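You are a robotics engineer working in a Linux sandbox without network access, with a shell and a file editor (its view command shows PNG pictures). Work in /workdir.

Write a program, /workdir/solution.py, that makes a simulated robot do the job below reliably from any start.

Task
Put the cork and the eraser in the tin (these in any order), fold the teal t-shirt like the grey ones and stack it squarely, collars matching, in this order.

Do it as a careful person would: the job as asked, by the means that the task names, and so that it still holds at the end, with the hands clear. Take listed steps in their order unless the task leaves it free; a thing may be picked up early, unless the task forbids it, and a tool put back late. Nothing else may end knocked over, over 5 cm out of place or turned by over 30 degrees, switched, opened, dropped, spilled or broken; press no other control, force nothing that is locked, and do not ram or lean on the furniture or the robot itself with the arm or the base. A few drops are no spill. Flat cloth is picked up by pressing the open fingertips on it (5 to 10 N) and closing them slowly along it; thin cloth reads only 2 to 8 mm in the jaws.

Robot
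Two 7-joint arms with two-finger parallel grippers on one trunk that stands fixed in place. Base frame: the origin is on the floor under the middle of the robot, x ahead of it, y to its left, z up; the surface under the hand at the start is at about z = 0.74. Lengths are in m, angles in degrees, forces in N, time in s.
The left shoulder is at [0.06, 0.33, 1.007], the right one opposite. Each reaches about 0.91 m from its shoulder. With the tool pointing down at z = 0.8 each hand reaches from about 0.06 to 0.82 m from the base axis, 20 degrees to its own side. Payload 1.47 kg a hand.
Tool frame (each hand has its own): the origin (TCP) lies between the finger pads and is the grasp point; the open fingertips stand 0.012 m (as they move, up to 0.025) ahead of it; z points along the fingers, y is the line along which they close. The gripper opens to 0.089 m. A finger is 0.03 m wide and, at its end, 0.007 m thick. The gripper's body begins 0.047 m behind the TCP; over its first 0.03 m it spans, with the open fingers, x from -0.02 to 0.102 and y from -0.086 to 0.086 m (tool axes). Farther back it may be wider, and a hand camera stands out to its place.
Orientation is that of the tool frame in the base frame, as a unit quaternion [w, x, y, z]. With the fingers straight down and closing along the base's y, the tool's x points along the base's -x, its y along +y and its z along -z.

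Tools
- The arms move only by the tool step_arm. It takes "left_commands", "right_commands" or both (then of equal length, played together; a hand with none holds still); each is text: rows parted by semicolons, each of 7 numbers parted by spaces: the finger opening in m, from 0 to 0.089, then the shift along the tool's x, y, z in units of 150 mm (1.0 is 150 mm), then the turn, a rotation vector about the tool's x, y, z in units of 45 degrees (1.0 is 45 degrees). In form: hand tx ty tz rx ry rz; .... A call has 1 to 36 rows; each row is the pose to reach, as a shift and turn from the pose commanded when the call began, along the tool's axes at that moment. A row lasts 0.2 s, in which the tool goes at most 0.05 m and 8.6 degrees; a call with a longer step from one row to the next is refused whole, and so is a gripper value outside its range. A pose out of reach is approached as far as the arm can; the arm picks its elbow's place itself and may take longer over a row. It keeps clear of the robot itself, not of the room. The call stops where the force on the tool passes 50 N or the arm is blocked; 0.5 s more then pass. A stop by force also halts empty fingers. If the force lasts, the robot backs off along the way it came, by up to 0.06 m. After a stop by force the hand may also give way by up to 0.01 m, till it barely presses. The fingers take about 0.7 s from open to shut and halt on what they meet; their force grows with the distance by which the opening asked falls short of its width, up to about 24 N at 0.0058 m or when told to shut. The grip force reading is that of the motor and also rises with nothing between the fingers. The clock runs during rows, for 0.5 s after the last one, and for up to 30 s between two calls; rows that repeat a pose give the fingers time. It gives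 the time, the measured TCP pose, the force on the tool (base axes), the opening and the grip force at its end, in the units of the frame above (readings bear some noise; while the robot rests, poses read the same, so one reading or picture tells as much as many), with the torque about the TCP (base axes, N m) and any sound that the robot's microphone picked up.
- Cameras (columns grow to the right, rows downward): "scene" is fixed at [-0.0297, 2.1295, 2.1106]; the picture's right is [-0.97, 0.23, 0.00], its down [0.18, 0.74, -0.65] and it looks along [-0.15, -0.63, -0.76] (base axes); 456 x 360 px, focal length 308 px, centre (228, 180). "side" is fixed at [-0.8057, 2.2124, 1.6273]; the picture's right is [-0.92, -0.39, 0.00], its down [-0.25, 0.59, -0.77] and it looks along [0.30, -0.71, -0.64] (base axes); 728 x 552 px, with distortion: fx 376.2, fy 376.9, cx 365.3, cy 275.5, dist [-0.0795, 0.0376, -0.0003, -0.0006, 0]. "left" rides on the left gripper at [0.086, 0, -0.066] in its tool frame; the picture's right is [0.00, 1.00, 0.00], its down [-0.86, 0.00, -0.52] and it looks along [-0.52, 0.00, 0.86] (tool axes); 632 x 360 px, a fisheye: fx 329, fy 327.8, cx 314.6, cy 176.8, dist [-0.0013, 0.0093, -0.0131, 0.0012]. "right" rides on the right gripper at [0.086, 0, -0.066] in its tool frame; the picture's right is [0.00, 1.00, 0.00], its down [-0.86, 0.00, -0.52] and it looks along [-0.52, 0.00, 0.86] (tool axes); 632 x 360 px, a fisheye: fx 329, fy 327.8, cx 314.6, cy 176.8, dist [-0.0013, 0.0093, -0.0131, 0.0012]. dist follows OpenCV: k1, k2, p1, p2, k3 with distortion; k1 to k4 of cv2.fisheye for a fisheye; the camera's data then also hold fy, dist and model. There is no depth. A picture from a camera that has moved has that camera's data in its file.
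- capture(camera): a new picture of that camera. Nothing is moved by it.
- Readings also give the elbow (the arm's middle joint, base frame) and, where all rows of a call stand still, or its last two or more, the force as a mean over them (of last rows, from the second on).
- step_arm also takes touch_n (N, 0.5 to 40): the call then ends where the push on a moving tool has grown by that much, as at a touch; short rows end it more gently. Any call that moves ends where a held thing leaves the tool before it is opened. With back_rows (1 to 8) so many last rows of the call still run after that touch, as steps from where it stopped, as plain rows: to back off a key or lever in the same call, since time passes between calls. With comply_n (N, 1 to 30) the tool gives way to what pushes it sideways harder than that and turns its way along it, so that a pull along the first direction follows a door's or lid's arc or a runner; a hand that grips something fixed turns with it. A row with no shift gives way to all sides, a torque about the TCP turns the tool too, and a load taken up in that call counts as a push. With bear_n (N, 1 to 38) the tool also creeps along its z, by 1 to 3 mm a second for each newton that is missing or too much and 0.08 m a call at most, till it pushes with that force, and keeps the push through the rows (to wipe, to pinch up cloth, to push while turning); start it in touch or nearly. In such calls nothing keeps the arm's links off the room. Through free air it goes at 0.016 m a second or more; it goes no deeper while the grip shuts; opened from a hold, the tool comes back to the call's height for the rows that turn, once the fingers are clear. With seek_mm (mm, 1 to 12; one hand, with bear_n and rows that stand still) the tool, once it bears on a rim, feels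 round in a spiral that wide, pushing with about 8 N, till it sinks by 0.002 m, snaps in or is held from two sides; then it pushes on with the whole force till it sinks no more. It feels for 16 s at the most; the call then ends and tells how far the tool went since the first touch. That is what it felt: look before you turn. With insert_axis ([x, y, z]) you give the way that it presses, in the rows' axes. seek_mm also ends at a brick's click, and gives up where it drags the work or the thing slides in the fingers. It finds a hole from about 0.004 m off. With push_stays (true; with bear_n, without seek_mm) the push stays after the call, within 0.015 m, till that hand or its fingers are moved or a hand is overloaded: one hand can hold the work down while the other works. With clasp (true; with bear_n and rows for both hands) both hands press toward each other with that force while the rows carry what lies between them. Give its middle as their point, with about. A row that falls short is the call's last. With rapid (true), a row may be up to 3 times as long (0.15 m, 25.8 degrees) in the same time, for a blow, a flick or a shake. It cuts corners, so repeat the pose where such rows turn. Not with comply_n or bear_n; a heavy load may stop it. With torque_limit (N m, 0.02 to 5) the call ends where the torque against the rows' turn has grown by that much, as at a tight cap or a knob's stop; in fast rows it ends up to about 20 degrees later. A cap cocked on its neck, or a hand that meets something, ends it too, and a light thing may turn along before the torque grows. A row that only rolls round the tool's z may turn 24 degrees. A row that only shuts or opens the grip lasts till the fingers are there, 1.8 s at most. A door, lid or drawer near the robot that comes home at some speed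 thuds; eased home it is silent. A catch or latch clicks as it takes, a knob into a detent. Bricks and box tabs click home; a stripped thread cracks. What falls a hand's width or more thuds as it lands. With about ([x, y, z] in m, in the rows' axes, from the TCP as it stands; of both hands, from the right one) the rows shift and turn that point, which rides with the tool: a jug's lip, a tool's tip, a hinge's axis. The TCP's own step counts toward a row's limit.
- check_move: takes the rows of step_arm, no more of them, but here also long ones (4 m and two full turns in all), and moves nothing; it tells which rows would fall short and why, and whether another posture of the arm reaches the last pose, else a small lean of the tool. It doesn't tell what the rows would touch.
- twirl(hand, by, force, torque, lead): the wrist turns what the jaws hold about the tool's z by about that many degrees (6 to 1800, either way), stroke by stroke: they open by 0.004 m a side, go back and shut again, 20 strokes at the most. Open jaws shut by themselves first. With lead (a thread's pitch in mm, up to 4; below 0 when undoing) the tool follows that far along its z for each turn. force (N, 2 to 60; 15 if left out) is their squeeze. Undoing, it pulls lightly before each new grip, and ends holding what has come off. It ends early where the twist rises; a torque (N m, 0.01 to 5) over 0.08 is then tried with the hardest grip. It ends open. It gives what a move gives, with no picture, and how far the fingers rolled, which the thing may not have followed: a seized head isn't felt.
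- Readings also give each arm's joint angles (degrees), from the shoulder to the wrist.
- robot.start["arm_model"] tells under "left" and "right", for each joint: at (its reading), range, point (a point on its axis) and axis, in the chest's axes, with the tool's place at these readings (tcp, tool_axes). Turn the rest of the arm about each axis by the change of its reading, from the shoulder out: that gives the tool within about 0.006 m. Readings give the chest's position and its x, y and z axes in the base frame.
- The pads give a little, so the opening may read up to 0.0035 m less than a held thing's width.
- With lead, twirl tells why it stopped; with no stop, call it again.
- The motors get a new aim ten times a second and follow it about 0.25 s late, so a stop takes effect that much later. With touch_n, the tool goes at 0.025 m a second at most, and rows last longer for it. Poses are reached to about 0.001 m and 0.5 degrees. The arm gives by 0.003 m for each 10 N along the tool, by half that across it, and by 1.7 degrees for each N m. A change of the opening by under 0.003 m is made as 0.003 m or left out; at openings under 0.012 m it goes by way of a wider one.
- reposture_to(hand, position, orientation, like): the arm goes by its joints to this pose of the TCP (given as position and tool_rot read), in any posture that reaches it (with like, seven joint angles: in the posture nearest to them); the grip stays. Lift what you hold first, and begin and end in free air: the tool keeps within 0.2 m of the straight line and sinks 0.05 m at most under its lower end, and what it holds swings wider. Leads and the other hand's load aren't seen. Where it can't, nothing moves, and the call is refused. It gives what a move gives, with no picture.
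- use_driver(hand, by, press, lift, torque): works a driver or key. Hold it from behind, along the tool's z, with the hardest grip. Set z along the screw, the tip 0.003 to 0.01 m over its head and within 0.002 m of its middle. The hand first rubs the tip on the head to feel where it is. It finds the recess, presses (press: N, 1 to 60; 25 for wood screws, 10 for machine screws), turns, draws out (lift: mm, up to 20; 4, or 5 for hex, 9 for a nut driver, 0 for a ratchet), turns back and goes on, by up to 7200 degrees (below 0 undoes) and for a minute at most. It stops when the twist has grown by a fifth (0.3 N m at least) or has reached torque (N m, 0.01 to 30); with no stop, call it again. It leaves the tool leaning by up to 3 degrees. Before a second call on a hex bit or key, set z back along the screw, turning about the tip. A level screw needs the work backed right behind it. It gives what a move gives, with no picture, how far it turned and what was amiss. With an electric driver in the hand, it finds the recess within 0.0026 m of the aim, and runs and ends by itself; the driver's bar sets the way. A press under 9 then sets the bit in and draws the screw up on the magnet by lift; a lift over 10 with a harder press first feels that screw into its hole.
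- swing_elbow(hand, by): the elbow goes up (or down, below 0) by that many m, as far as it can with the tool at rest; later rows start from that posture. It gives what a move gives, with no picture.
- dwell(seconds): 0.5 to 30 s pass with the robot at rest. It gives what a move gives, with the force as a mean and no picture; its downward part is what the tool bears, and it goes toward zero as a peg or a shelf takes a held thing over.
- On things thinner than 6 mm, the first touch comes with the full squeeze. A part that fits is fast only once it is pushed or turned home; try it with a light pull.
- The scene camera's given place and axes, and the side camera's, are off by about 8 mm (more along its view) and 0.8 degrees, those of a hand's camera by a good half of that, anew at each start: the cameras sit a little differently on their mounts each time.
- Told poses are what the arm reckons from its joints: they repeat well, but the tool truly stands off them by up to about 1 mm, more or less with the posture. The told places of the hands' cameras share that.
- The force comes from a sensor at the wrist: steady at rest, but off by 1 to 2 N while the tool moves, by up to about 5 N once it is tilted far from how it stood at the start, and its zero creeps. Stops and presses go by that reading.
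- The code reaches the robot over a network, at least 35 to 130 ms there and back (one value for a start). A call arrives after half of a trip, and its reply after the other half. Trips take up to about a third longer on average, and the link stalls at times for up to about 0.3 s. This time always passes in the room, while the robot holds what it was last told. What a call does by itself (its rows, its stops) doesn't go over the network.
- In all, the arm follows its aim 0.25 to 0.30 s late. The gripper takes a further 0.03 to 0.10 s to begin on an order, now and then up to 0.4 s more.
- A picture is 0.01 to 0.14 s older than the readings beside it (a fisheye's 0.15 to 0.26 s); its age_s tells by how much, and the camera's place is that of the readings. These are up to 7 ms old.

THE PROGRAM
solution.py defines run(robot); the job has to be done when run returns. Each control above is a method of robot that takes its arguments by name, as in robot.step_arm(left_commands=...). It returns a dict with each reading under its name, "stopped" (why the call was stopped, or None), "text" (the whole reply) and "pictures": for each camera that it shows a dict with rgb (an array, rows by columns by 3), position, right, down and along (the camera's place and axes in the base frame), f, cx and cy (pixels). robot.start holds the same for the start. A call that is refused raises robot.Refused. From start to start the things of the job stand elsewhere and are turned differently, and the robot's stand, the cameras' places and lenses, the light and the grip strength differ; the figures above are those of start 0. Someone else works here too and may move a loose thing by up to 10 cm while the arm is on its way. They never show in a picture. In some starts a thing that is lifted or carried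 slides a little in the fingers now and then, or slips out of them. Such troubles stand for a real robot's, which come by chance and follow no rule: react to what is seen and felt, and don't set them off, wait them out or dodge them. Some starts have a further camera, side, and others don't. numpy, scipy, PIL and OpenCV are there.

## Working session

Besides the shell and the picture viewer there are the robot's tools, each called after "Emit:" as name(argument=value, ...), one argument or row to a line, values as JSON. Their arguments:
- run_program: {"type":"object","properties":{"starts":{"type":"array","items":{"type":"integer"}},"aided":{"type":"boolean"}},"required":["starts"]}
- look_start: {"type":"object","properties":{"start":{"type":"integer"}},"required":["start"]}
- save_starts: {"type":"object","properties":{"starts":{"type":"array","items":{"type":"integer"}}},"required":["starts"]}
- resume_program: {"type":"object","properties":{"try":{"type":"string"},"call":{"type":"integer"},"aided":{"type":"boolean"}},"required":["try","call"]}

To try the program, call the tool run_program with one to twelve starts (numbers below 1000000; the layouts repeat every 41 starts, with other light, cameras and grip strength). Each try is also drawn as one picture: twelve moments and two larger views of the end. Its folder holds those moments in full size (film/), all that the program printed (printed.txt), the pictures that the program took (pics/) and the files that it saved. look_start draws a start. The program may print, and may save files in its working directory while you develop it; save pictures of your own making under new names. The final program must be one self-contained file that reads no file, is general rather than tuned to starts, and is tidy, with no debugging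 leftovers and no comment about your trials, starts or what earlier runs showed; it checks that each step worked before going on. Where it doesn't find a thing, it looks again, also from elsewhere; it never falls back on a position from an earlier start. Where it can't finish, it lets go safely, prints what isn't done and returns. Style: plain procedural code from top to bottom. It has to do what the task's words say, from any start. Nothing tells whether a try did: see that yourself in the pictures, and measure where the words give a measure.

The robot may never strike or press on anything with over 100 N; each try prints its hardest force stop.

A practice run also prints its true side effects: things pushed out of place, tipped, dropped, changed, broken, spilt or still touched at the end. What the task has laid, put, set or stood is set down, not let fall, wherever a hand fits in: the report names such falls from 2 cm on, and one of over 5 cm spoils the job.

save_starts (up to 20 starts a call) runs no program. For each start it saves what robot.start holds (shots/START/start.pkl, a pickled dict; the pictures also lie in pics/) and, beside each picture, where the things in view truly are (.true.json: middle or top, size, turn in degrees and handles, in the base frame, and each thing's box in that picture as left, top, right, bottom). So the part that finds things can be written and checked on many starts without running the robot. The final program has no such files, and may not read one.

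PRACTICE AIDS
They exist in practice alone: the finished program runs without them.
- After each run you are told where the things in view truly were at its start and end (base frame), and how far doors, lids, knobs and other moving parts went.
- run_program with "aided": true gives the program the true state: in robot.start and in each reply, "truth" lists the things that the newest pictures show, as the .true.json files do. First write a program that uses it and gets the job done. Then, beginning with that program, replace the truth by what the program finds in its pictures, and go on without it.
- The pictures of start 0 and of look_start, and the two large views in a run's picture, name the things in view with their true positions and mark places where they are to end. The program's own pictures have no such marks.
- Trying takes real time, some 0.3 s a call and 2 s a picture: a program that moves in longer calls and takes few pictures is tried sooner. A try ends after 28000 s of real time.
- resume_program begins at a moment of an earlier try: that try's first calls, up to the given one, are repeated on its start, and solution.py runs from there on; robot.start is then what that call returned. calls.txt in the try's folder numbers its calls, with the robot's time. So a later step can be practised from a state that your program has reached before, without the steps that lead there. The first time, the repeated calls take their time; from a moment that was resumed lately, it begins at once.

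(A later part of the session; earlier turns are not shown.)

Emit:
run_program(
  starts=[150034,624766,467272,217899,813252,813263,786201,886193,432523,561581,156135,456618],
)

```text
start 150034: the program ran to its end; ended at 323 s after 164 calls; force stops 0; side effects: none; picture: runs/074_start150034/film.png
truly, at the start (base frame, m): cork middle [0.438, -0.161, 0.757], turned -108.0 degrees; tin top [0.797, -0.28, 0.744], turned -110.0 degrees; eraser middle [0.433, 0.347, 0.748], turned -50.0 degrees; teal t-shirt middle [0.521, 0.07, 0.742], its own corners (two of the hem, then the upper outer ends) [[0.29, -0.096, 0.742], [0.289, 0.237, 0.742], [0.636, 0.323, 0.743], [0.636, -0.182, 0.743]], the middle of its top edge [0.724, 0.07, 0.742], 100% lying open; folded grey t-shirt middle [0.533, -0.335, 0.771], turned -65.0 degrees; folded grey t-shirt middle [0.54, -0.329, 0.75], turned -67.0 degrees; palette middle [0.393, 0.433, 0.749], turned -90.0 degrees; thimble cup middle [0.32, 0.431, 0.753], turned -90.0 degrees; tin middle [0.797, -0.28, 0.75], turned -110.0 degrees; model cradle middle [0.486, 0.46, 0.747], turned -90.0 degrees; wooden painting handle middle [0.398, 0.503, 0.768], turned -90.0 degrees; thimble cup middle [0.32, 0.493, 0.753], turned -90.0 degrees; coal store middle [0.582, 0.49, 0.774], turned -90.0 degrees
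truly, at the end (base frame, m): cork middle [0.784, -0.31, 0.761], turned -131.0 degrees; tin top [0.797, -0.28, 0.744], turned -110.0 degrees; eraser middle [0.808, -0.253, 0.752], turned -85.0 degrees; teal t-shirt middle [0.524, -0.337, 0.793], its own corners (two of the hem, then the upper outer ends) [[0.599, -0.273, 0.79], [0.623, -0.332, 0.791], [0.532, -0.283, 0.803], [0.531, -0.284, 0.801]], the middle of its top edge [0.623, -0.298, 0.783], 28% lying open; drip tray middle [0.315, 0.629, 0.746], turned -90.0 degrees; purple brush middle [0.374, 0.616, 0.756], turned 1.0 degrees; thimble cup middle [0.32, 0.493, 0.753], turned -90.0 degrees; wooden painting handle middle [0.398, 0.503, 0.768], turned -90.0 degrees; thimble cup middle [0.32, 0.431, 0.753], turned -90.0 degrees; red round brush middle [0.332, 0.822, 0.756], turned 1.0 degrees; red round brush middle [0.374, 0.822, 0.756], turned 1.0 degrees; palette middle [0.393, 0.433, 0.749], turned -90.0 degrees; model cradle middle [0.486, 0.46, 0.747], turned -90.0 degrees

start 624766: the program ran to its end; ended at 72 s after 28 calls; force stops 0; side effects: none; picture: runs/074_start624766/film.png
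truly, at the start (base frame, m): cork middle [0.326, -0.187, 0.757], turned -97.0 degrees; tin top [0.68, -0.417, 0.744], turned -80.0 degrees; eraser middle [0.427, 0.25, 0.748], turned 134.0 degrees; teal t-shirt middle [0.521, 0.02, 0.742], its own corners (two of the hem, then the upper outer ends) [[0.29, -0.147, 0.742], [0.29, 0.186, 0.742], [0.636, 0.272, 0.743], [0.636, -0.232, 0.743]], the middle of its top edge [0.724, 0.02, 0.742], 100% lying open; folded grey t-shirt middle [0.441, -0.372, 0.771], turned -90.0 degrees; folded grey t-shirt middle [0.451, -0.369, 0.75], turned -93.0 degrees; palette middle [0.393, 0.383, 0.749], turned -90.0 degrees; thimble cup middle [0.32, 0.381, 0.753], turned -90.0 degrees
truly, at the end (base frame, m): cork middle [0.326, -0.187, 0.757], turned -97.0 degrees; tin top [0.68, -0.417, 0.744], turned -80.0 degrees; eraser middle [0.427, 0.25, 0.748], turned 134.0 degrees; teal t-shirt middle [0.521, 0.02, 0.742], its own corners (two of the hem, then the upper outer ends) [[0.29, -0.147, 0.742], [0.29, 0.186, 0.742], [0.636, 0.272, 0.743], [0.636, -0.232, 0.743]], the middle of its top edge [0.724, 0.02, 0.742], 100% lying open; drip tray middle [0.315, 0.579, 0.746], turned -90.0 degrees; purple brush middle [0.374, 0.566, 0.756], turned 1.0 degrees; red round brush middle [0.332, 0.772, 0.756], turned 1.0 degrees; thimble cup middle [0.32, 0.443, 0.753], turned -90.0 degrees; red round brush middle [0.374, 0.772, 0.756], turned 1.0 degrees; wooden painting handle middle [0.398, 0.453, 0.768], turned -90.0 degrees; thimble cup middle [0.32, 0.381, 0.753], turned -90.0 degrees; palette middle [0.393, 0.383, 0.749], turned -90.0 degrees; stubby brown paint pot middle [0.435, 0.877, 0.775], turned -90.0 degrees
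Stopped: the pile of grey shirts is not in sight. Not done: put the cork in the tin; put the eraser in the tin; fold the teal t-shirt; stack it on the grey ones.

start 467272: the program ran to its end; ended at 294 s after 153 calls; force stops 0; side effects: none; picture: runs/074_start467272/film.png
truly, at the start (base frame, m): cork middle [0.327, -0.202, 0.757], turned -60.0 degrees; tin top [0.728, -0.319, 0.744], turned -98.0 degrees; eraser middle [0.278, 0.307, 0.748], turned 116.0 degrees; teal t-shirt middle [0.471, 0.07, 0.742], its own corners (two of the hem, then the upper outer ends) [[0.24, -0.096, 0.742], [0.239, 0.237, 0.742], [0.586, 0.323, 0.743], [0.586, -0.182, 0.743]], the middle of its top edge [0.674, 0.07, 0.742], 100% lying open; folded grey t-shirt middle [0.495, -0.34, 0.771], turned -89.0 degrees; folded grey t-shirt middle [0.505, -0.335, 0.75], turned -91.0 degrees; palette middle [0.343, 0.433, 0.749], turned -90.0 degrees; model cradle middle [0.436, 0.46, 0.747], turned -90.0 degrees; thimble cup middle [0.27, 0.431, 0.753], turned -90.0 degrees; coal store middle [0.532, 0.49, 0.774], turned -90.0 degrees; wooden painting handle middle [0.348, 0.503, 0.768], turned -90.0 degrees
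truly, at the end (base frame, m): cork middle [0.725, -0.347, 0.761], turned -86.0 degrees; tin top [0.728, -0.319, 0.744], turned -98.0 degrees; eraser middle [0.728, -0.282, 0.752], turned 4.0 degrees; teal t-shirt middle [0.487, -0.341, 0.794], its own corners (two of the hem, then the upper outer ends) [[0.589, -0.326, 0.793], [0.579, -0.366, 0.791], [0.519, -0.284, 0.803], [0.509, -0.282, 0.802]], the middle of its top edge [0.593, -0.33, 0.795], 26% lying open; purple brush middle [0.324, 0.616, 0.756], turned 1.0 degrees; drip tray middle [0.265, 0.629, 0.746], turned -90.0 degrees; wooden painting handle middle [0.348, 0.503, 0.768], turned -90.0 degrees; thimble cup middle [0.27, 0.493, 0.753], turned -90.0 degrees; thimble cup middle [0.27, 0.431, 0.753], turned -90.0 degrees; red round brush middle [0.282, 0.822, 0.756], turned 1.0 degrees; palette middle [0.343, 0.433, 0.749], turned -90.0 degrees; red round brush middle [0.324, 0.822, 0.756], turned 1.0 degrees; model cradle middle [0.436, 0.46, 0.747], turned -90.0 degrees; coal store middle [0.532, 0.49, 0.774], turned -90.0 degrees

start 217899: the program ran to its end; ended at 305 s after 164 calls; force stops 0; side effects: none; picture: runs/074_start217899/film.png
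truly, at the start (base frame, m): cork middle [0.397, -0.174, 0.757], turned -127.0 degrees; tin top [0.719, -0.325, 0.744], turned -104.0 degrees; eraser middle [0.301, 0.333, 0.748], turned 162.0 degrees; teal t-shirt middle [0.521, 0.02, 0.742], its own corners (two of the hem, then the upper outer ends) [[0.29, -0.146, 0.742], [0.289, 0.187, 0.742], [0.636, 0.273, 0.743], [0.636, -0.232, 0.743]], the middle of its top edge [0.724, 0.02, 0.742], 100% lying open; tin middle [0.719, -0.325, 0.75], turned -104.0 degrees; folded grey t-shirt middle [0.45, -0.418, 0.771], turned -91.0 degrees; folded grey t-shirt middle [0.46, -0.417, 0.75], turned -94.0 degrees; palette middle [0.393, 0.383, 0.749], turned -90.0 degrees; thimble cup middle [0.32, 0.381, 0.753], turned -90.0 degrees; model cradle middle [0.486, 0.41, 0.747], turned -90.0 degrees; wooden painting handle middle [0.398, 0.453, 0.768], turned -90.0 degrees; coal store middle [0.582, 0.44, 0.774], turned -90.0 degrees; thimble cup middle [0.32, 0.443, 0.753], turned -90.0 degrees
truly, at the end (base frame, m): cork middle [0.713, -0.356, 0.761], turned -150.0 degrees; tin top [0.719, -0.325, 0.744], turned -104.0 degrees; eraser middle [0.726, -0.288, 0.752], turned 94.0 degrees; teal t-shirt middle [0.442, -0.419, 0.794], its own corners (two of the hem, then the upper outer ends) [[0.537, -0.385, 0.791], [0.525, -0.443, 0.794], [0.472, -0.361, 0.803], [0.469, -0.363, 0.801]], the middle of its top edge [0.549, -0.421, 0.783], 27% lying open; drip tray middle [0.315, 0.579, 0.746], turned -90.0 degrees; purple brush middle [0.374, 0.566, 0.756], turned 1.0 degrees; red round brush middle [0.332, 0.772, 0.756], turned 1.0 degrees; thimble cup middle [0.32, 0.443, 0.753], turned -90.0 degrees; red round brush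 middle [0.374, 0.772, 0.756], turned 1.0 degrees; wooden painting handle middle [0.398, 0.453, 0.768], turned -90.0 degrees; thimble cup middle [0.32, 0.381, 0.753], turned -90.0 degrees; palette middle [0.393, 0.383, 0.749], turned -90.0 degrees; stubby brown paint pot middle [0.435, 0.877, 0.775], turned -90.0 degrees

start 813252: the program ran to its end; ended at 324 s after 168 calls; force stops 0; side effects: none; picture: runs/074_start813252/film.png
truly, at the start (base frame, m): cork middle [0.369, -0.204, 0.757], turned 112.0 degrees; tin top [0.724, -0.339, 0.744], turned -77.0 degrees; eraser middle [0.496, 0.338, 0.748], turned 33.0 degrees; teal t-shirt middle [0.571, 0.07, 0.742], its own corners (two of the hem, then the upper outer ends) [[0.34, -0.097, 0.742], [0.34, 0.236, 0.742], [0.686, 0.322, 0.743], [0.686, -0.182, 0.743]], the middle of its top edge [0.774, 0.07, 0.742], 100% lying open; folded grey t-shirt middle [0.5, -0.368, 0.771], turned -89.0 degrees; folded grey t-shirt middle [0.51, -0.364, 0.75], turned -91.0 degrees; tin middle [0.724, -0.339, 0.75], turned -77.0 degrees
truly, at the end (base frame, m): cork middle [0.74, -0.37, 0.761], turned 86.0 degrees; tin top [0.724, -0.34, 0.744], turned -77.0 degrees; eraser middle [0.719, -0.301, 0.752], turned 2.0 degrees; teal t-shirt middle [0.495, -0.364, 0.794], its own corners (two of the hem, then the upper outer ends) [[0.591, -0.324, 0.791], [0.586, -0.38, 0.797], [0.53, -0.318, 0.804], [0.517, -0.31, 0.804]], the middle of its top edge [0.6, -0.369, 0.784], 27% lying open; drip tray middle [0.365, 0.629, 0.746], turned -90.0 degrees; purple brush middle [0.424, 0.616, 0.756], turned 1.0 degrees; thimble cup middle [0.37, 0.493, 0.753], turned -90.0 degrees; wooden painting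 handle middle [0.448, 0.503, 0.768], turned -90.0 degrees; thimble cup middle [0.37, 0.431, 0.753], turned -90.0 degrees; red round brush middle [0.382, 0.822, 0.756], turned 1.0 degrees; red round brush middle [0.424, 0.822, 0.756], turned 1.0 degrees; palette middle [0.443, 0.433, 0.749], turned -90.0 degrees

start 813263: the program ran to its end; ended at 314 s after 164 calls; force stops 0; side effects: none; picture: runs/074_start813263/film.png
truly, at the start (base frame, m): cork middle [0.357, -0.219, 0.757], turned -106.0 degrees; tin top [0.714, -0.365, 0.744], turned -112.0 degrees; eraser middle [0.362, 0.3, 0.748], turned 27.0 degrees; teal t-shirt middle [0.521, 0.02, 0.742], its own corners (two of the hem, then the upper outer ends) [[0.29, -0.146, 0.742], [0.289, 0.187, 0.742], [0.636, 0.273, 0.743], [0.636, -0.232, 0.743]], the middle of its top edge [0.724, 0.02, 0.742], 100% lying open; folded grey t-shirt middle [0.42, -0.388, 0.771], turned -82.0 degrees; folded grey t-shirt middle [0.431, -0.377, 0.75], turned -84.0 degrees; model cradle middle [0.486, 0.41, 0.747], turned -90.0 degrees; palette middle [0.393, 0.383, 0.749], turned -90.0 degrees; coal store middle [0.582, 0.44, 0.774], turned -90.0 degrees; tin middle [0.714, -0.365, 0.75], turned -112.0 degrees; thimble cup middle [0.32, 0.381, 0.753], turned -90.0 degrees; wooden painting handle middle [0.398, 0.453, 0.768], turned -90.0 degrees; thimble cup middle [0.32, 0.443, 0.753], turned -90.0 degrees
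truly, at the end (base frame, m): cork middle [0.703, -0.394, 0.761], turned -131.0 degrees; tin top [0.714, -0.365, 0.744], turned -112.0 degrees; eraser middle [0.731, -0.33, 0.752], turned 0.0 degrees; teal t-shirt middle [0.414, -0.388, 0.794], its own corners (two of the hem, then the upper outer ends) [[0.507, -0.339, 0.792], [0.51, -0.397, 0.793], [0.435, -0.339, 0.802], [0.421, -0.305, 0.807]], the middle of its top edge [0.52, -0.372, 0.789], 27% lying open; drip tray middle [0.315, 0.579, 0.746], turned -90.0 degrees; purple brush middle [0.374, 0.566, 0.756], turned 1.0 degrees; thimble cup middle [0.32, 0.443, 0.753], turned -90.0 degrees; wooden painting handle middle [0.398, 0.453, 0.768], turned -90.0 degrees; thimble cup middle [0.32, 0.381, 0.753], turned -90.0 degrees; palette middle [0.393, 0.383, 0.749], turned -90.0 degrees; stubby brown paint pot middle [0.435, 0.877, 0.775], turned -90.0 degrees

start 786201: the program ran to its end; ended at 296 s after 152 calls; force stops 0; side effects: none; picture: runs/074_start786201/film.png
truly, at the start (base frame, m): cork middle [0.447, -0.167, 0.757], turned -66.0 degrees; tin top [0.679, -0.35, 0.744], turned -60.0 degrees; eraser middle [0.379, 0.31, 0.748], turned 3.0 degrees; teal t-shirt middle [0.471, 0.07, 0.742], its own corners (two of the hem, then the upper outer ends) [[0.24, -0.096, 0.742], [0.239, 0.237, 0.742], [0.586, 0.323, 0.743], [0.586, -0.182, 0.743]], the middle of its top edge [0.674, 0.07, 0.742], 100% lying open; folded grey t-shirt middle [0.344, -0.376, 0.771], turned -90.0 degrees; folded grey t-shirt middle [0.354, -0.373, 0.75], turned -93.0 degrees; tin middle [0.679, -0.35, 0.75], turned -60.0 degrees; palette middle [0.343, 0.433, 0.749], turned -90.0 degrees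; model cradle middle [0.436, 0.46, 0.747], turned -90.0 degrees; thimble cup middle [0.27, 0.431, 0.753], turned -90.0 degrees; coal store middle [0.532, 0.49, 0.774], turned -90.0 degrees; wooden painting handle middle [0.348, 0.503, 0.768], turned -90.0 degrees; thimble cup middle [0.27, 0.493, 0.753], turned -90.0 degrees
truly, at the end (base frame, m): cork middle [0.699, -0.377, 0.761], turned -92.0 degrees; tin top [0.679, -0.349, 0.744], turned -60.0 degrees; eraser middle [0.665, -0.316, 0.752], turned 2.0 degrees; teal t-shirt middle [0.334, -0.372, 0.793], its own corners (two of the hem, then the upper outer ends) [[0.446, -0.335, 0.792], [0.435, -0.407, 0.796], [0.379, -0.336, 0.793], [0.341, -0.285, 0.805]], the middle of its top edge [0.435, -0.381, 0.789], 27% lying open; purple brush middle [0.324, 0.616, 0.756], turned 1.0 degrees; drip tray middle [0.265, 0.629, 0.746], turned -90.0 degrees; wooden painting handle middle [0.348, 0.503, 0.768], turned -90.0 degrees; thimble cup middle [0.27, 0.493, 0.753], turned -90.0 degrees; thimble cup middle [0.27, 0.431, 0.753], turned -90.0 degrees; red round brush middle [0.282, 0.822, 0.756], turned 1.0 degrees; palette middle [0.343, 0.433, 0.749], turned -90.0 degrees; red round brush middle [0.324, 0.822, 0.756], turned 1.0 degrees; model cradle middle [0.436, 0.46, 0.747], turned -90.0 degrees; coal store middle [0.532, 0.49, 0.774], turned -90.0 degrees

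start 886193: the program ran to its end; ended at 307 s after 158 calls; force stops 0; side effects: none; picture: runs/074_start886193/film.png
truly, at the start (base frame, m): cork middle [0.479, -0.307, 0.757], turned -143.0 degrees; tin top [0.665, -0.447, 0.744], turned -74.0 degrees; eraser middle [0.447, 0.236, 0.748], turned -69.0 degrees; teal t-shirt middle [0.471, -0.03, 0.742], its own corners (two of the hem, then the upper outer ends) [[0.24, -0.196, 0.742], [0.239, 0.137, 0.742], [0.586, 0.223, 0.743], [0.586, -0.282, 0.743]], the middle of its top edge [0.674, -0.03, 0.742], 100% lying open; folded grey t-shirt middle [0.4, -0.467, 0.771], turned -82.0 degrees; folded grey t-shirt middle [0.412, -0.456, 0.75], turned -84.0 degrees; palette middle [0.343, 0.333, 0.749], turned -90.0 degrees; thimble cup middle [0.27, 0.331, 0.753], turned -90.0 degrees
truly, at the end (base frame, m): cork middle [0.678, -0.475, 0.761], turned -160.0 degrees; tin top [0.665, -0.447, 0.744], turned -74.0 degrees; eraser middle [0.655, -0.413, 0.752], turned 172.0 degrees; teal t-shirt middle [0.394, -0.469, 0.793], its own corners (two of the hem, then the upper outer ends) [[0.488, -0.43, 0.791], [0.488, -0.485, 0.794], [0.421, -0.417, 0.802], [0.395, -0.408, 0.804]], the middle of its top edge [0.501, -0.451, 0.786], 29% lying open; red round brush middle [0.282, 0.722, 0.756], turned 1.0 degrees; purple brush middle [0.324, 0.516, 0.756], turned 1.0 degrees; drip tray middle [0.265, 0.529, 0.746], turned -90.0 degrees; red round brush middle [0.324, 0.722, 0.756], turned 1.0 degrees; wooden painting handle middle [0.348, 0.403, 0.768], turned -90.0 degrees; stubby brown paint pot middle [0.385, 0.827, 0.775], turned -90.0 degrees; thimble cup middle [0.27, 0.393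, 0.753], turned -90.0 degrees; stubby red paint pot middle [0.455, 0.827, 0.775], turned -90.0 degrees; thimble cup middle [0.27, 0.331, 0.753], turned -90.0 degrees; palette middle [0.343, 0.333, 0.749], turned -90.0 degrees

start 432523: the program ran to its end; ended at 299 s after 157 calls; force stops 0; side effects: none; picture: runs/074_start432523/film.png
truly, at the start (base frame, m): cork middle [0.265, -0.117, 0.757], turned -174.0 degrees; tin top [0.688, -0.297, 0.744], turned -62.0 degrees; eraser middle [0.324, 0.283, 0.748], turned 16.0 degrees; teal t-shirt middle [0.471, 0.07, 0.742], its own corners (two of the hem, then the upper outer ends) [[0.24, -0.096, 0.742], [0.239, 0.237, 0.742], [0.586, 0.323, 0.743], [0.586, -0.182, 0.743]], the middle of its top edge [0.674, 0.07, 0.742], 100% lying open; tin middle [0.688, -0.297, 0.75], turned -62.0 degrees; folded grey t-shirt middle [0.398, -0.367, 0.771], turned -93.0 degrees; folded grey t-shirt middle [0.408, -0.367, 0.75], turned -95.0 degrees; palette middle [0.343, 0.433, 0.749], turned -90.0 degrees; model cradle middle [0.436, 0.46, 0.747], turned -90.0 degrees; coal store middle [0.532, 0.49, 0.774], turned -90.0 degrees; thimble cup middle [0.27, 0.431, 0.753], turned -90.0 degrees; wooden painting handle middle [0.348, 0.503, 0.768], turned -90.0 degrees; thimble cup middle [0.27, 0.493, 0.753], turned -90.0 degrees
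truly, at the end (base frame, m): cork middle [0.71, -0.318, 0.761], turned 141.0 degrees; tin top [0.688, -0.297, 0.744], turned -62.0 degrees; eraser middle [0.674, -0.261, 0.752], turned 7.0 degrees; teal t-shirt middle [0.394, -0.364, 0.794], its own corners (two of the hem, then the upper outer ends) [[0.492, -0.339, 0.792], [0.47, -0.401, 0.789], [0.435, -0.325, 0.801], [0.426, -0.308, 0.803]], the middle of its top edge [0.498, -0.377, 0.783], 27% lying open; purple brush middle [0.324, 0.616, 0.756], turned 1.0 degrees; drip tray middle [0.265, 0.629, 0.746], turned -90.0 degrees; wooden painting handle middle [0.348, 0.503, 0.768], turned -90.0 degrees; thimble cup middle [0.27, 0.493, 0.753], turned -90.0 degrees; thimble cup middle [0.27, 0.431, 0.753], turned -90.0 degrees; red round brush middle [0.282, 0.822, 0.756], turned 1.0 degrees; palette middle [0.343, 0.433, 0.749], turned -90.0 degrees; red round brush middle [0.324, 0.822, 0.756], turned 1.0 degrees; model cradle middle [0.436, 0.46, 0.747], turned -90.0 degrees; coal store middle [0.532, 0.49, 0.774], turned -90.0 degrees

start 561581: the program ran to its end; ended at 290 s after 157 calls; force stops 0; side effects: none; picture: runs/074_start561581/film.png
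truly, at the start (base frame, m): cork middle [0.368, -0.192, 0.757], turned -69.0 degrees; tin top [0.693, -0.264, 0.744], turned -106.0 degrees; eraser middle [0.452, 0.341, 0.748], turned -131.0 degrees; teal t-shirt middle [0.471, 0.07, 0.742], its own corners (two of the hem, then the upper outer ends) [[0.24, -0.097, 0.742], [0.24, 0.236, 0.742], [0.586, 0.322, 0.743], [0.586, -0.182, 0.743]], the middle of its top edge [0.674, 0.07, 0.742], 100% lying open; folded grey t-shirt middle [0.386, -0.371, 0.771], turned -93.0 degrees; folded grey t-shirt middle [0.396, -0.371, 0.75], turned -95.0 degrees; tin middle [0.693, -0.264, 0.75], turned -106.0 degrees; palette middle [0.343, 0.433, 0.749], turned -90.0 degrees
truly, at the end (base frame, m): cork middle [0.685, -0.292, 0.761], turned -89.0 degrees; tin top [0.694, -0.264, 0.744], turned -107.0 degrees; eraser middle [0.707, -0.226, 0.752], turned -171.0 degrees; teal t-shirt middle [0.38, -0.368, 0.794], its own corners (two of the hem, then the upper outer ends) [[0.485, -0.344, 0.792], [0.462, -0.4, 0.793], [0.416, -0.324, 0.803], [0.398, -0.311, 0.806]], the middle of its top edge [0.483, -0.368, 0.79], 27% lying open; purple brush middle [0.324, 0.616, 0.756], turned 1.0 degrees; drip tray middle [0.265, 0.629, 0.746], turned -90.0 degrees; wooden painting handle middle [0.348, 0.503, 0.768], turned -90.0 degrees; thimble cup middle [0.27, 0.493, 0.753], turned -90.0 degrees; thimble cup middle [0.27, 0.431, 0.753], turned -90.0 degrees; red round brush middle [0.282, 0.822, 0.756], turned 1.0 degrees; palette middle [0.343, 0.433, 0.749], turned -90.0 degrees; red round brush middle [0.324, 0.822, 0.756], turned 1.0 degrees; model cradle middle [0.436, 0.46, 0.747], turned -90.0 degrees; coal store middle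 [0.532, 0.49, 0.774], turned -90.0 degrees

start 156135: the program ran to its end; ended at 212 s after 115 calls; force stops 0; side effects: none; picture: runs/074_start156135/film.png
truly, at the start (base frame, m): cork middle [0.388, -0.223, 0.757], turned -51.0 degrees; tin top [0.759, -0.398, 0.744], turned -112.0 degrees; eraser middle [0.423, 0.314, 0.748], turned 24.0 degrees; teal t-shirt middle [0.571, 0.02, 0.742], its own corners (two of the hem, then the upper outer ends) [[0.34, -0.146, 0.742], [0.339, 0.187, 0.742], [0.686, 0.273, 0.743], [0.686, -0.232, 0.743]], the middle of its top edge [0.774, 0.02, 0.742], 100% lying open; palette middle [0.443, 0.383, 0.749], turned -90.0 degrees; folded grey t-shirt middle [0.5, -0.417, 0.771], turned -89.0 degrees; thimble cup middle [0.37, 0.381, 0.753], turned -90.0 degrees; folded grey t-shirt middle [0.51, -0.413, 0.75], turned -91.0 degrees; model cradle middle [0.536, 0.41, 0.747], turned -90.0 degrees; wooden painting handle middle [0.448, 0.453, 0.768], turned -90.0 degrees; thimble cup middle [0.37, 0.443, 0.753], turned -90.0 degrees; coal store middle [0.632, 0.44, 0.774], turned -90.0 degrees
truly, at the end (base frame, m): cork middle [0.749, -0.426, 0.761], turned -76.0 degrees; tin top [0.759, -0.398, 0.744], turned -113.0 degrees; eraser middle [0.772, -0.362, 0.752], turned -3.0 degrees; teal t-shirt middle [0.508, 0.011, 0.747], its own corners (two of the hem, then the upper outer ends) [[0.278, -0.015, 0.754], [0.278, 0.03, 0.754], [0.616, -0.038, 0.752], [0.615, -0.029, 0.749]], the middle of its top edge [0.709, 0.019, 0.742], 52% lying open; drip tray middle [0.365, 0.579, 0.746], turned -90.0 degrees; purple brush middle [0.424, 0.566, 0.756], turned 1.0 degrees; red round brush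 middle [0.382, 0.772, 0.756], turned 1.0 degrees; thimble cup middle [0.37, 0.443, 0.753], turned -90.0 degrees; red round brush middle [0.424, 0.772, 0.756], turned 1.0 degrees; wooden painting handle middle [0.448, 0.453, 0.768], turned -90.0 degrees; thimble cup middle [0.37, 0.381, 0.753], turned -90.0 degrees
Stopped: the teal t-shirt does not lie as it should. Not done: fold the teal t-shirt; stack it on the grey ones.

start 456618: the program ran to its end; ended at 250 s after 135 calls; force stops 0; side effects: none; picture: runs/074_start456618/film.png
truly, at the start (base frame, m): cork middle [0.355, -0.184, 0.757], turned -100.0 degrees; tin top [0.757, -0.277, 0.744], turned -104.0 degrees; eraser middle [0.3, 0.3, 0.748], turned -71.0 degrees; teal t-shirt middle [0.521, 0.07, 0.742], its own corners (two of the hem, then the upper outer ends) [[0.29, -0.096, 0.742], [0.289, 0.237, 0.742], [0.636, 0.323, 0.743], [0.636, -0.182, 0.743]], the middle of its top edge [0.724, 0.07, 0.742], 100% lying open; folded grey t-shirt middle [0.465, -0.333, 0.771], turned -91.0 degrees; folded grey t-shirt middle [0.475, -0.331, 0.75], turned -94.0 degrees; palette middle [0.393, 0.433, 0.749], turned -90.0 degrees; thimble cup middle [0.32, 0.431, 0.753], turned -90.0 degrees; model cradle middle [0.486, 0.46, 0.747], turned -90.0 degrees; wooden painting handle middle [0.398, 0.503, 0.768], turned -90.0 degrees; thimble cup middle [0.32, 0.493, 0.753], turned -90.0 degrees; coal store middle [0.582, 0.49, 0.774], turned -90.0 degrees; tin middle [0.757, -0.277, 0.75], turned -104.0 degrees
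truly, at the end (base frame, m): cork middle [0.75, -0.306, 0.761], turned -123.0 degrees; tin top [0.757, -0.277, 0.744], turned -104.0 degrees; eraser middle [0.768, -0.24, 0.752], turned -173.0 degrees; teal t-shirt middle [0.509, 0.071, 0.748], its own corners (two of the hem, then the upper outer ends) [[0.28, 0.046, 0.759], [0.283, 0.088, 0.758], [0.618, 0.051, 0.747], [0.616, 0.032, 0.745]], the middle of its top edge [0.711, 0.072, 0.742], 51% lying open; drip tray middle [0.315, 0.629, 0.746], turned -90.0 degrees; purple brush middle [0.374, 0.616, 0.756], turned 1.0 degrees; thimble cup middle [0.32, 0.493, 0.753], turned -90.0 degrees; wooden painting handle middle [0.398, 0.503, 0.768], turned -90.0 degrees; thimble cup middle [0.32, 0.431, 0.753], turned -90.0 degrees; red round brush middle [0.332, 0.822, 0.756], turned 1.0 degrees; red round brush middle [0.374, 0.822, 0.756], turned 1.0 degrees; palette middle [0.393, 0.433, 0.749], turned -90.0 degrees; model cradle middle [0.486, 0.46, 0.747], turned -90.0 degrees
Stopped: the arms do not reach the place. Not done: fold the teal t-shirt; stack it on the grey ones.
```

```bash
cd /workdir; cat > dev/sheet.py <<'E'
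import sys,glob,cv2,numpy as np
d,a,b=sys.argv[1],int(sys.argv[2]),int(sys.argv[3])
fs=sorted(f for f in glob.glob('/workdir/runs/%s/pics/*.png'%d) if f.endswith('right.png') or f.endswith('left.png'))
sel=fs[a:b or None]
ims=[]
for f in sel:
    im=cv2.resize(cv2.imread(f),(505,288)); cv2.putText(im,f.split('/')[-1],(5,20),0,0.6,(0,255,255),2); ims.append(im)
while len(ims)%3: ims.append(ims[0]*0)
cv2.imwrite(sys.argv[4] if len(sys.argv)>4 else '/workdir/dev/m2.jpg',np.vstack([np.hstack(ims[i:i+3]) for i in range(0,len(ims),3)]))
E
python3 dev/sheet.py 074_start624766 0 0 dev/m.jpg;  python3 dev/sheet.py 074_start156135 -6 0 dev/m2.jpg; python3 dev/sheet.py 074_start456618 -6 0 dev/z.jpg; tail -22 runs/074_start156135/calls.txt; echo; tail -40 runs/074_start456618/calls.txt
```

```text
94 174.3 s reposture_to
95 177.7 s reposture_to
96 182.5 s reposture_to
97 183.9 s step_arm
98 184.0 s capture
99 188.9 s reposture_to
100 190.2 s step_arm
101 191.9 s step_arm
102 193.8 s step_arm
103 196.1 s step_arm
104 197.3 s step_arm
105 198.6 s step_arm
106 203.1 s reposture_to
107 203.9 s step_arm
108 204.0 s capture
109 205.1 s reposture_to
110 205.2 s capture
111 206.8 s reposture_to
112 206.8 s capture
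113 208.8 s reposture_to
114 208.9 s capture
115 211.7 s reposture_to

96 178.5 s capture
97 183.4 s reposture_to
98 184.7 s step_arm
99 186.6 s step_arm
100 188.4 s step_arm
101 189.2 s step_arm
102 190.4 s step_arm
103 191.7 s step_arm
104 196.3 s reposture_to
105 197.7 s step_arm
106 197.8 s capture
107 200.0 s reposture_to
108 204.0 s reposture_to
109 204.1 s capture
110 205.8 s step_arm
111 206.8 s step_arm
112 208.0 s step_arm
113 209.2 s step_arm
114 210.0 s step_arm
115 211.6 s step_arm
116 213.2 s step_arm
117 214.4 s step_arm
118 218.7 s reposture_to
119 219.9 s step_arm
120 223.6 s reposture_to
121 224.8 s step_arm
122 224.9 s capture
123 226.2 s reposture_to
124 226.3 s capture
125 227.8 s reposture_to
126 227.9 s capture
127 229.5 s reposture_to
128 229.6 s capture
129 231.1 s reposture_to
130 231.2 s capture
131 234.2 s reposture_to
132 237.9 s reposture_to
133 241.7 s reposture_to
134 245.6 s reposture_to
135 249.6 s reposture_to
```

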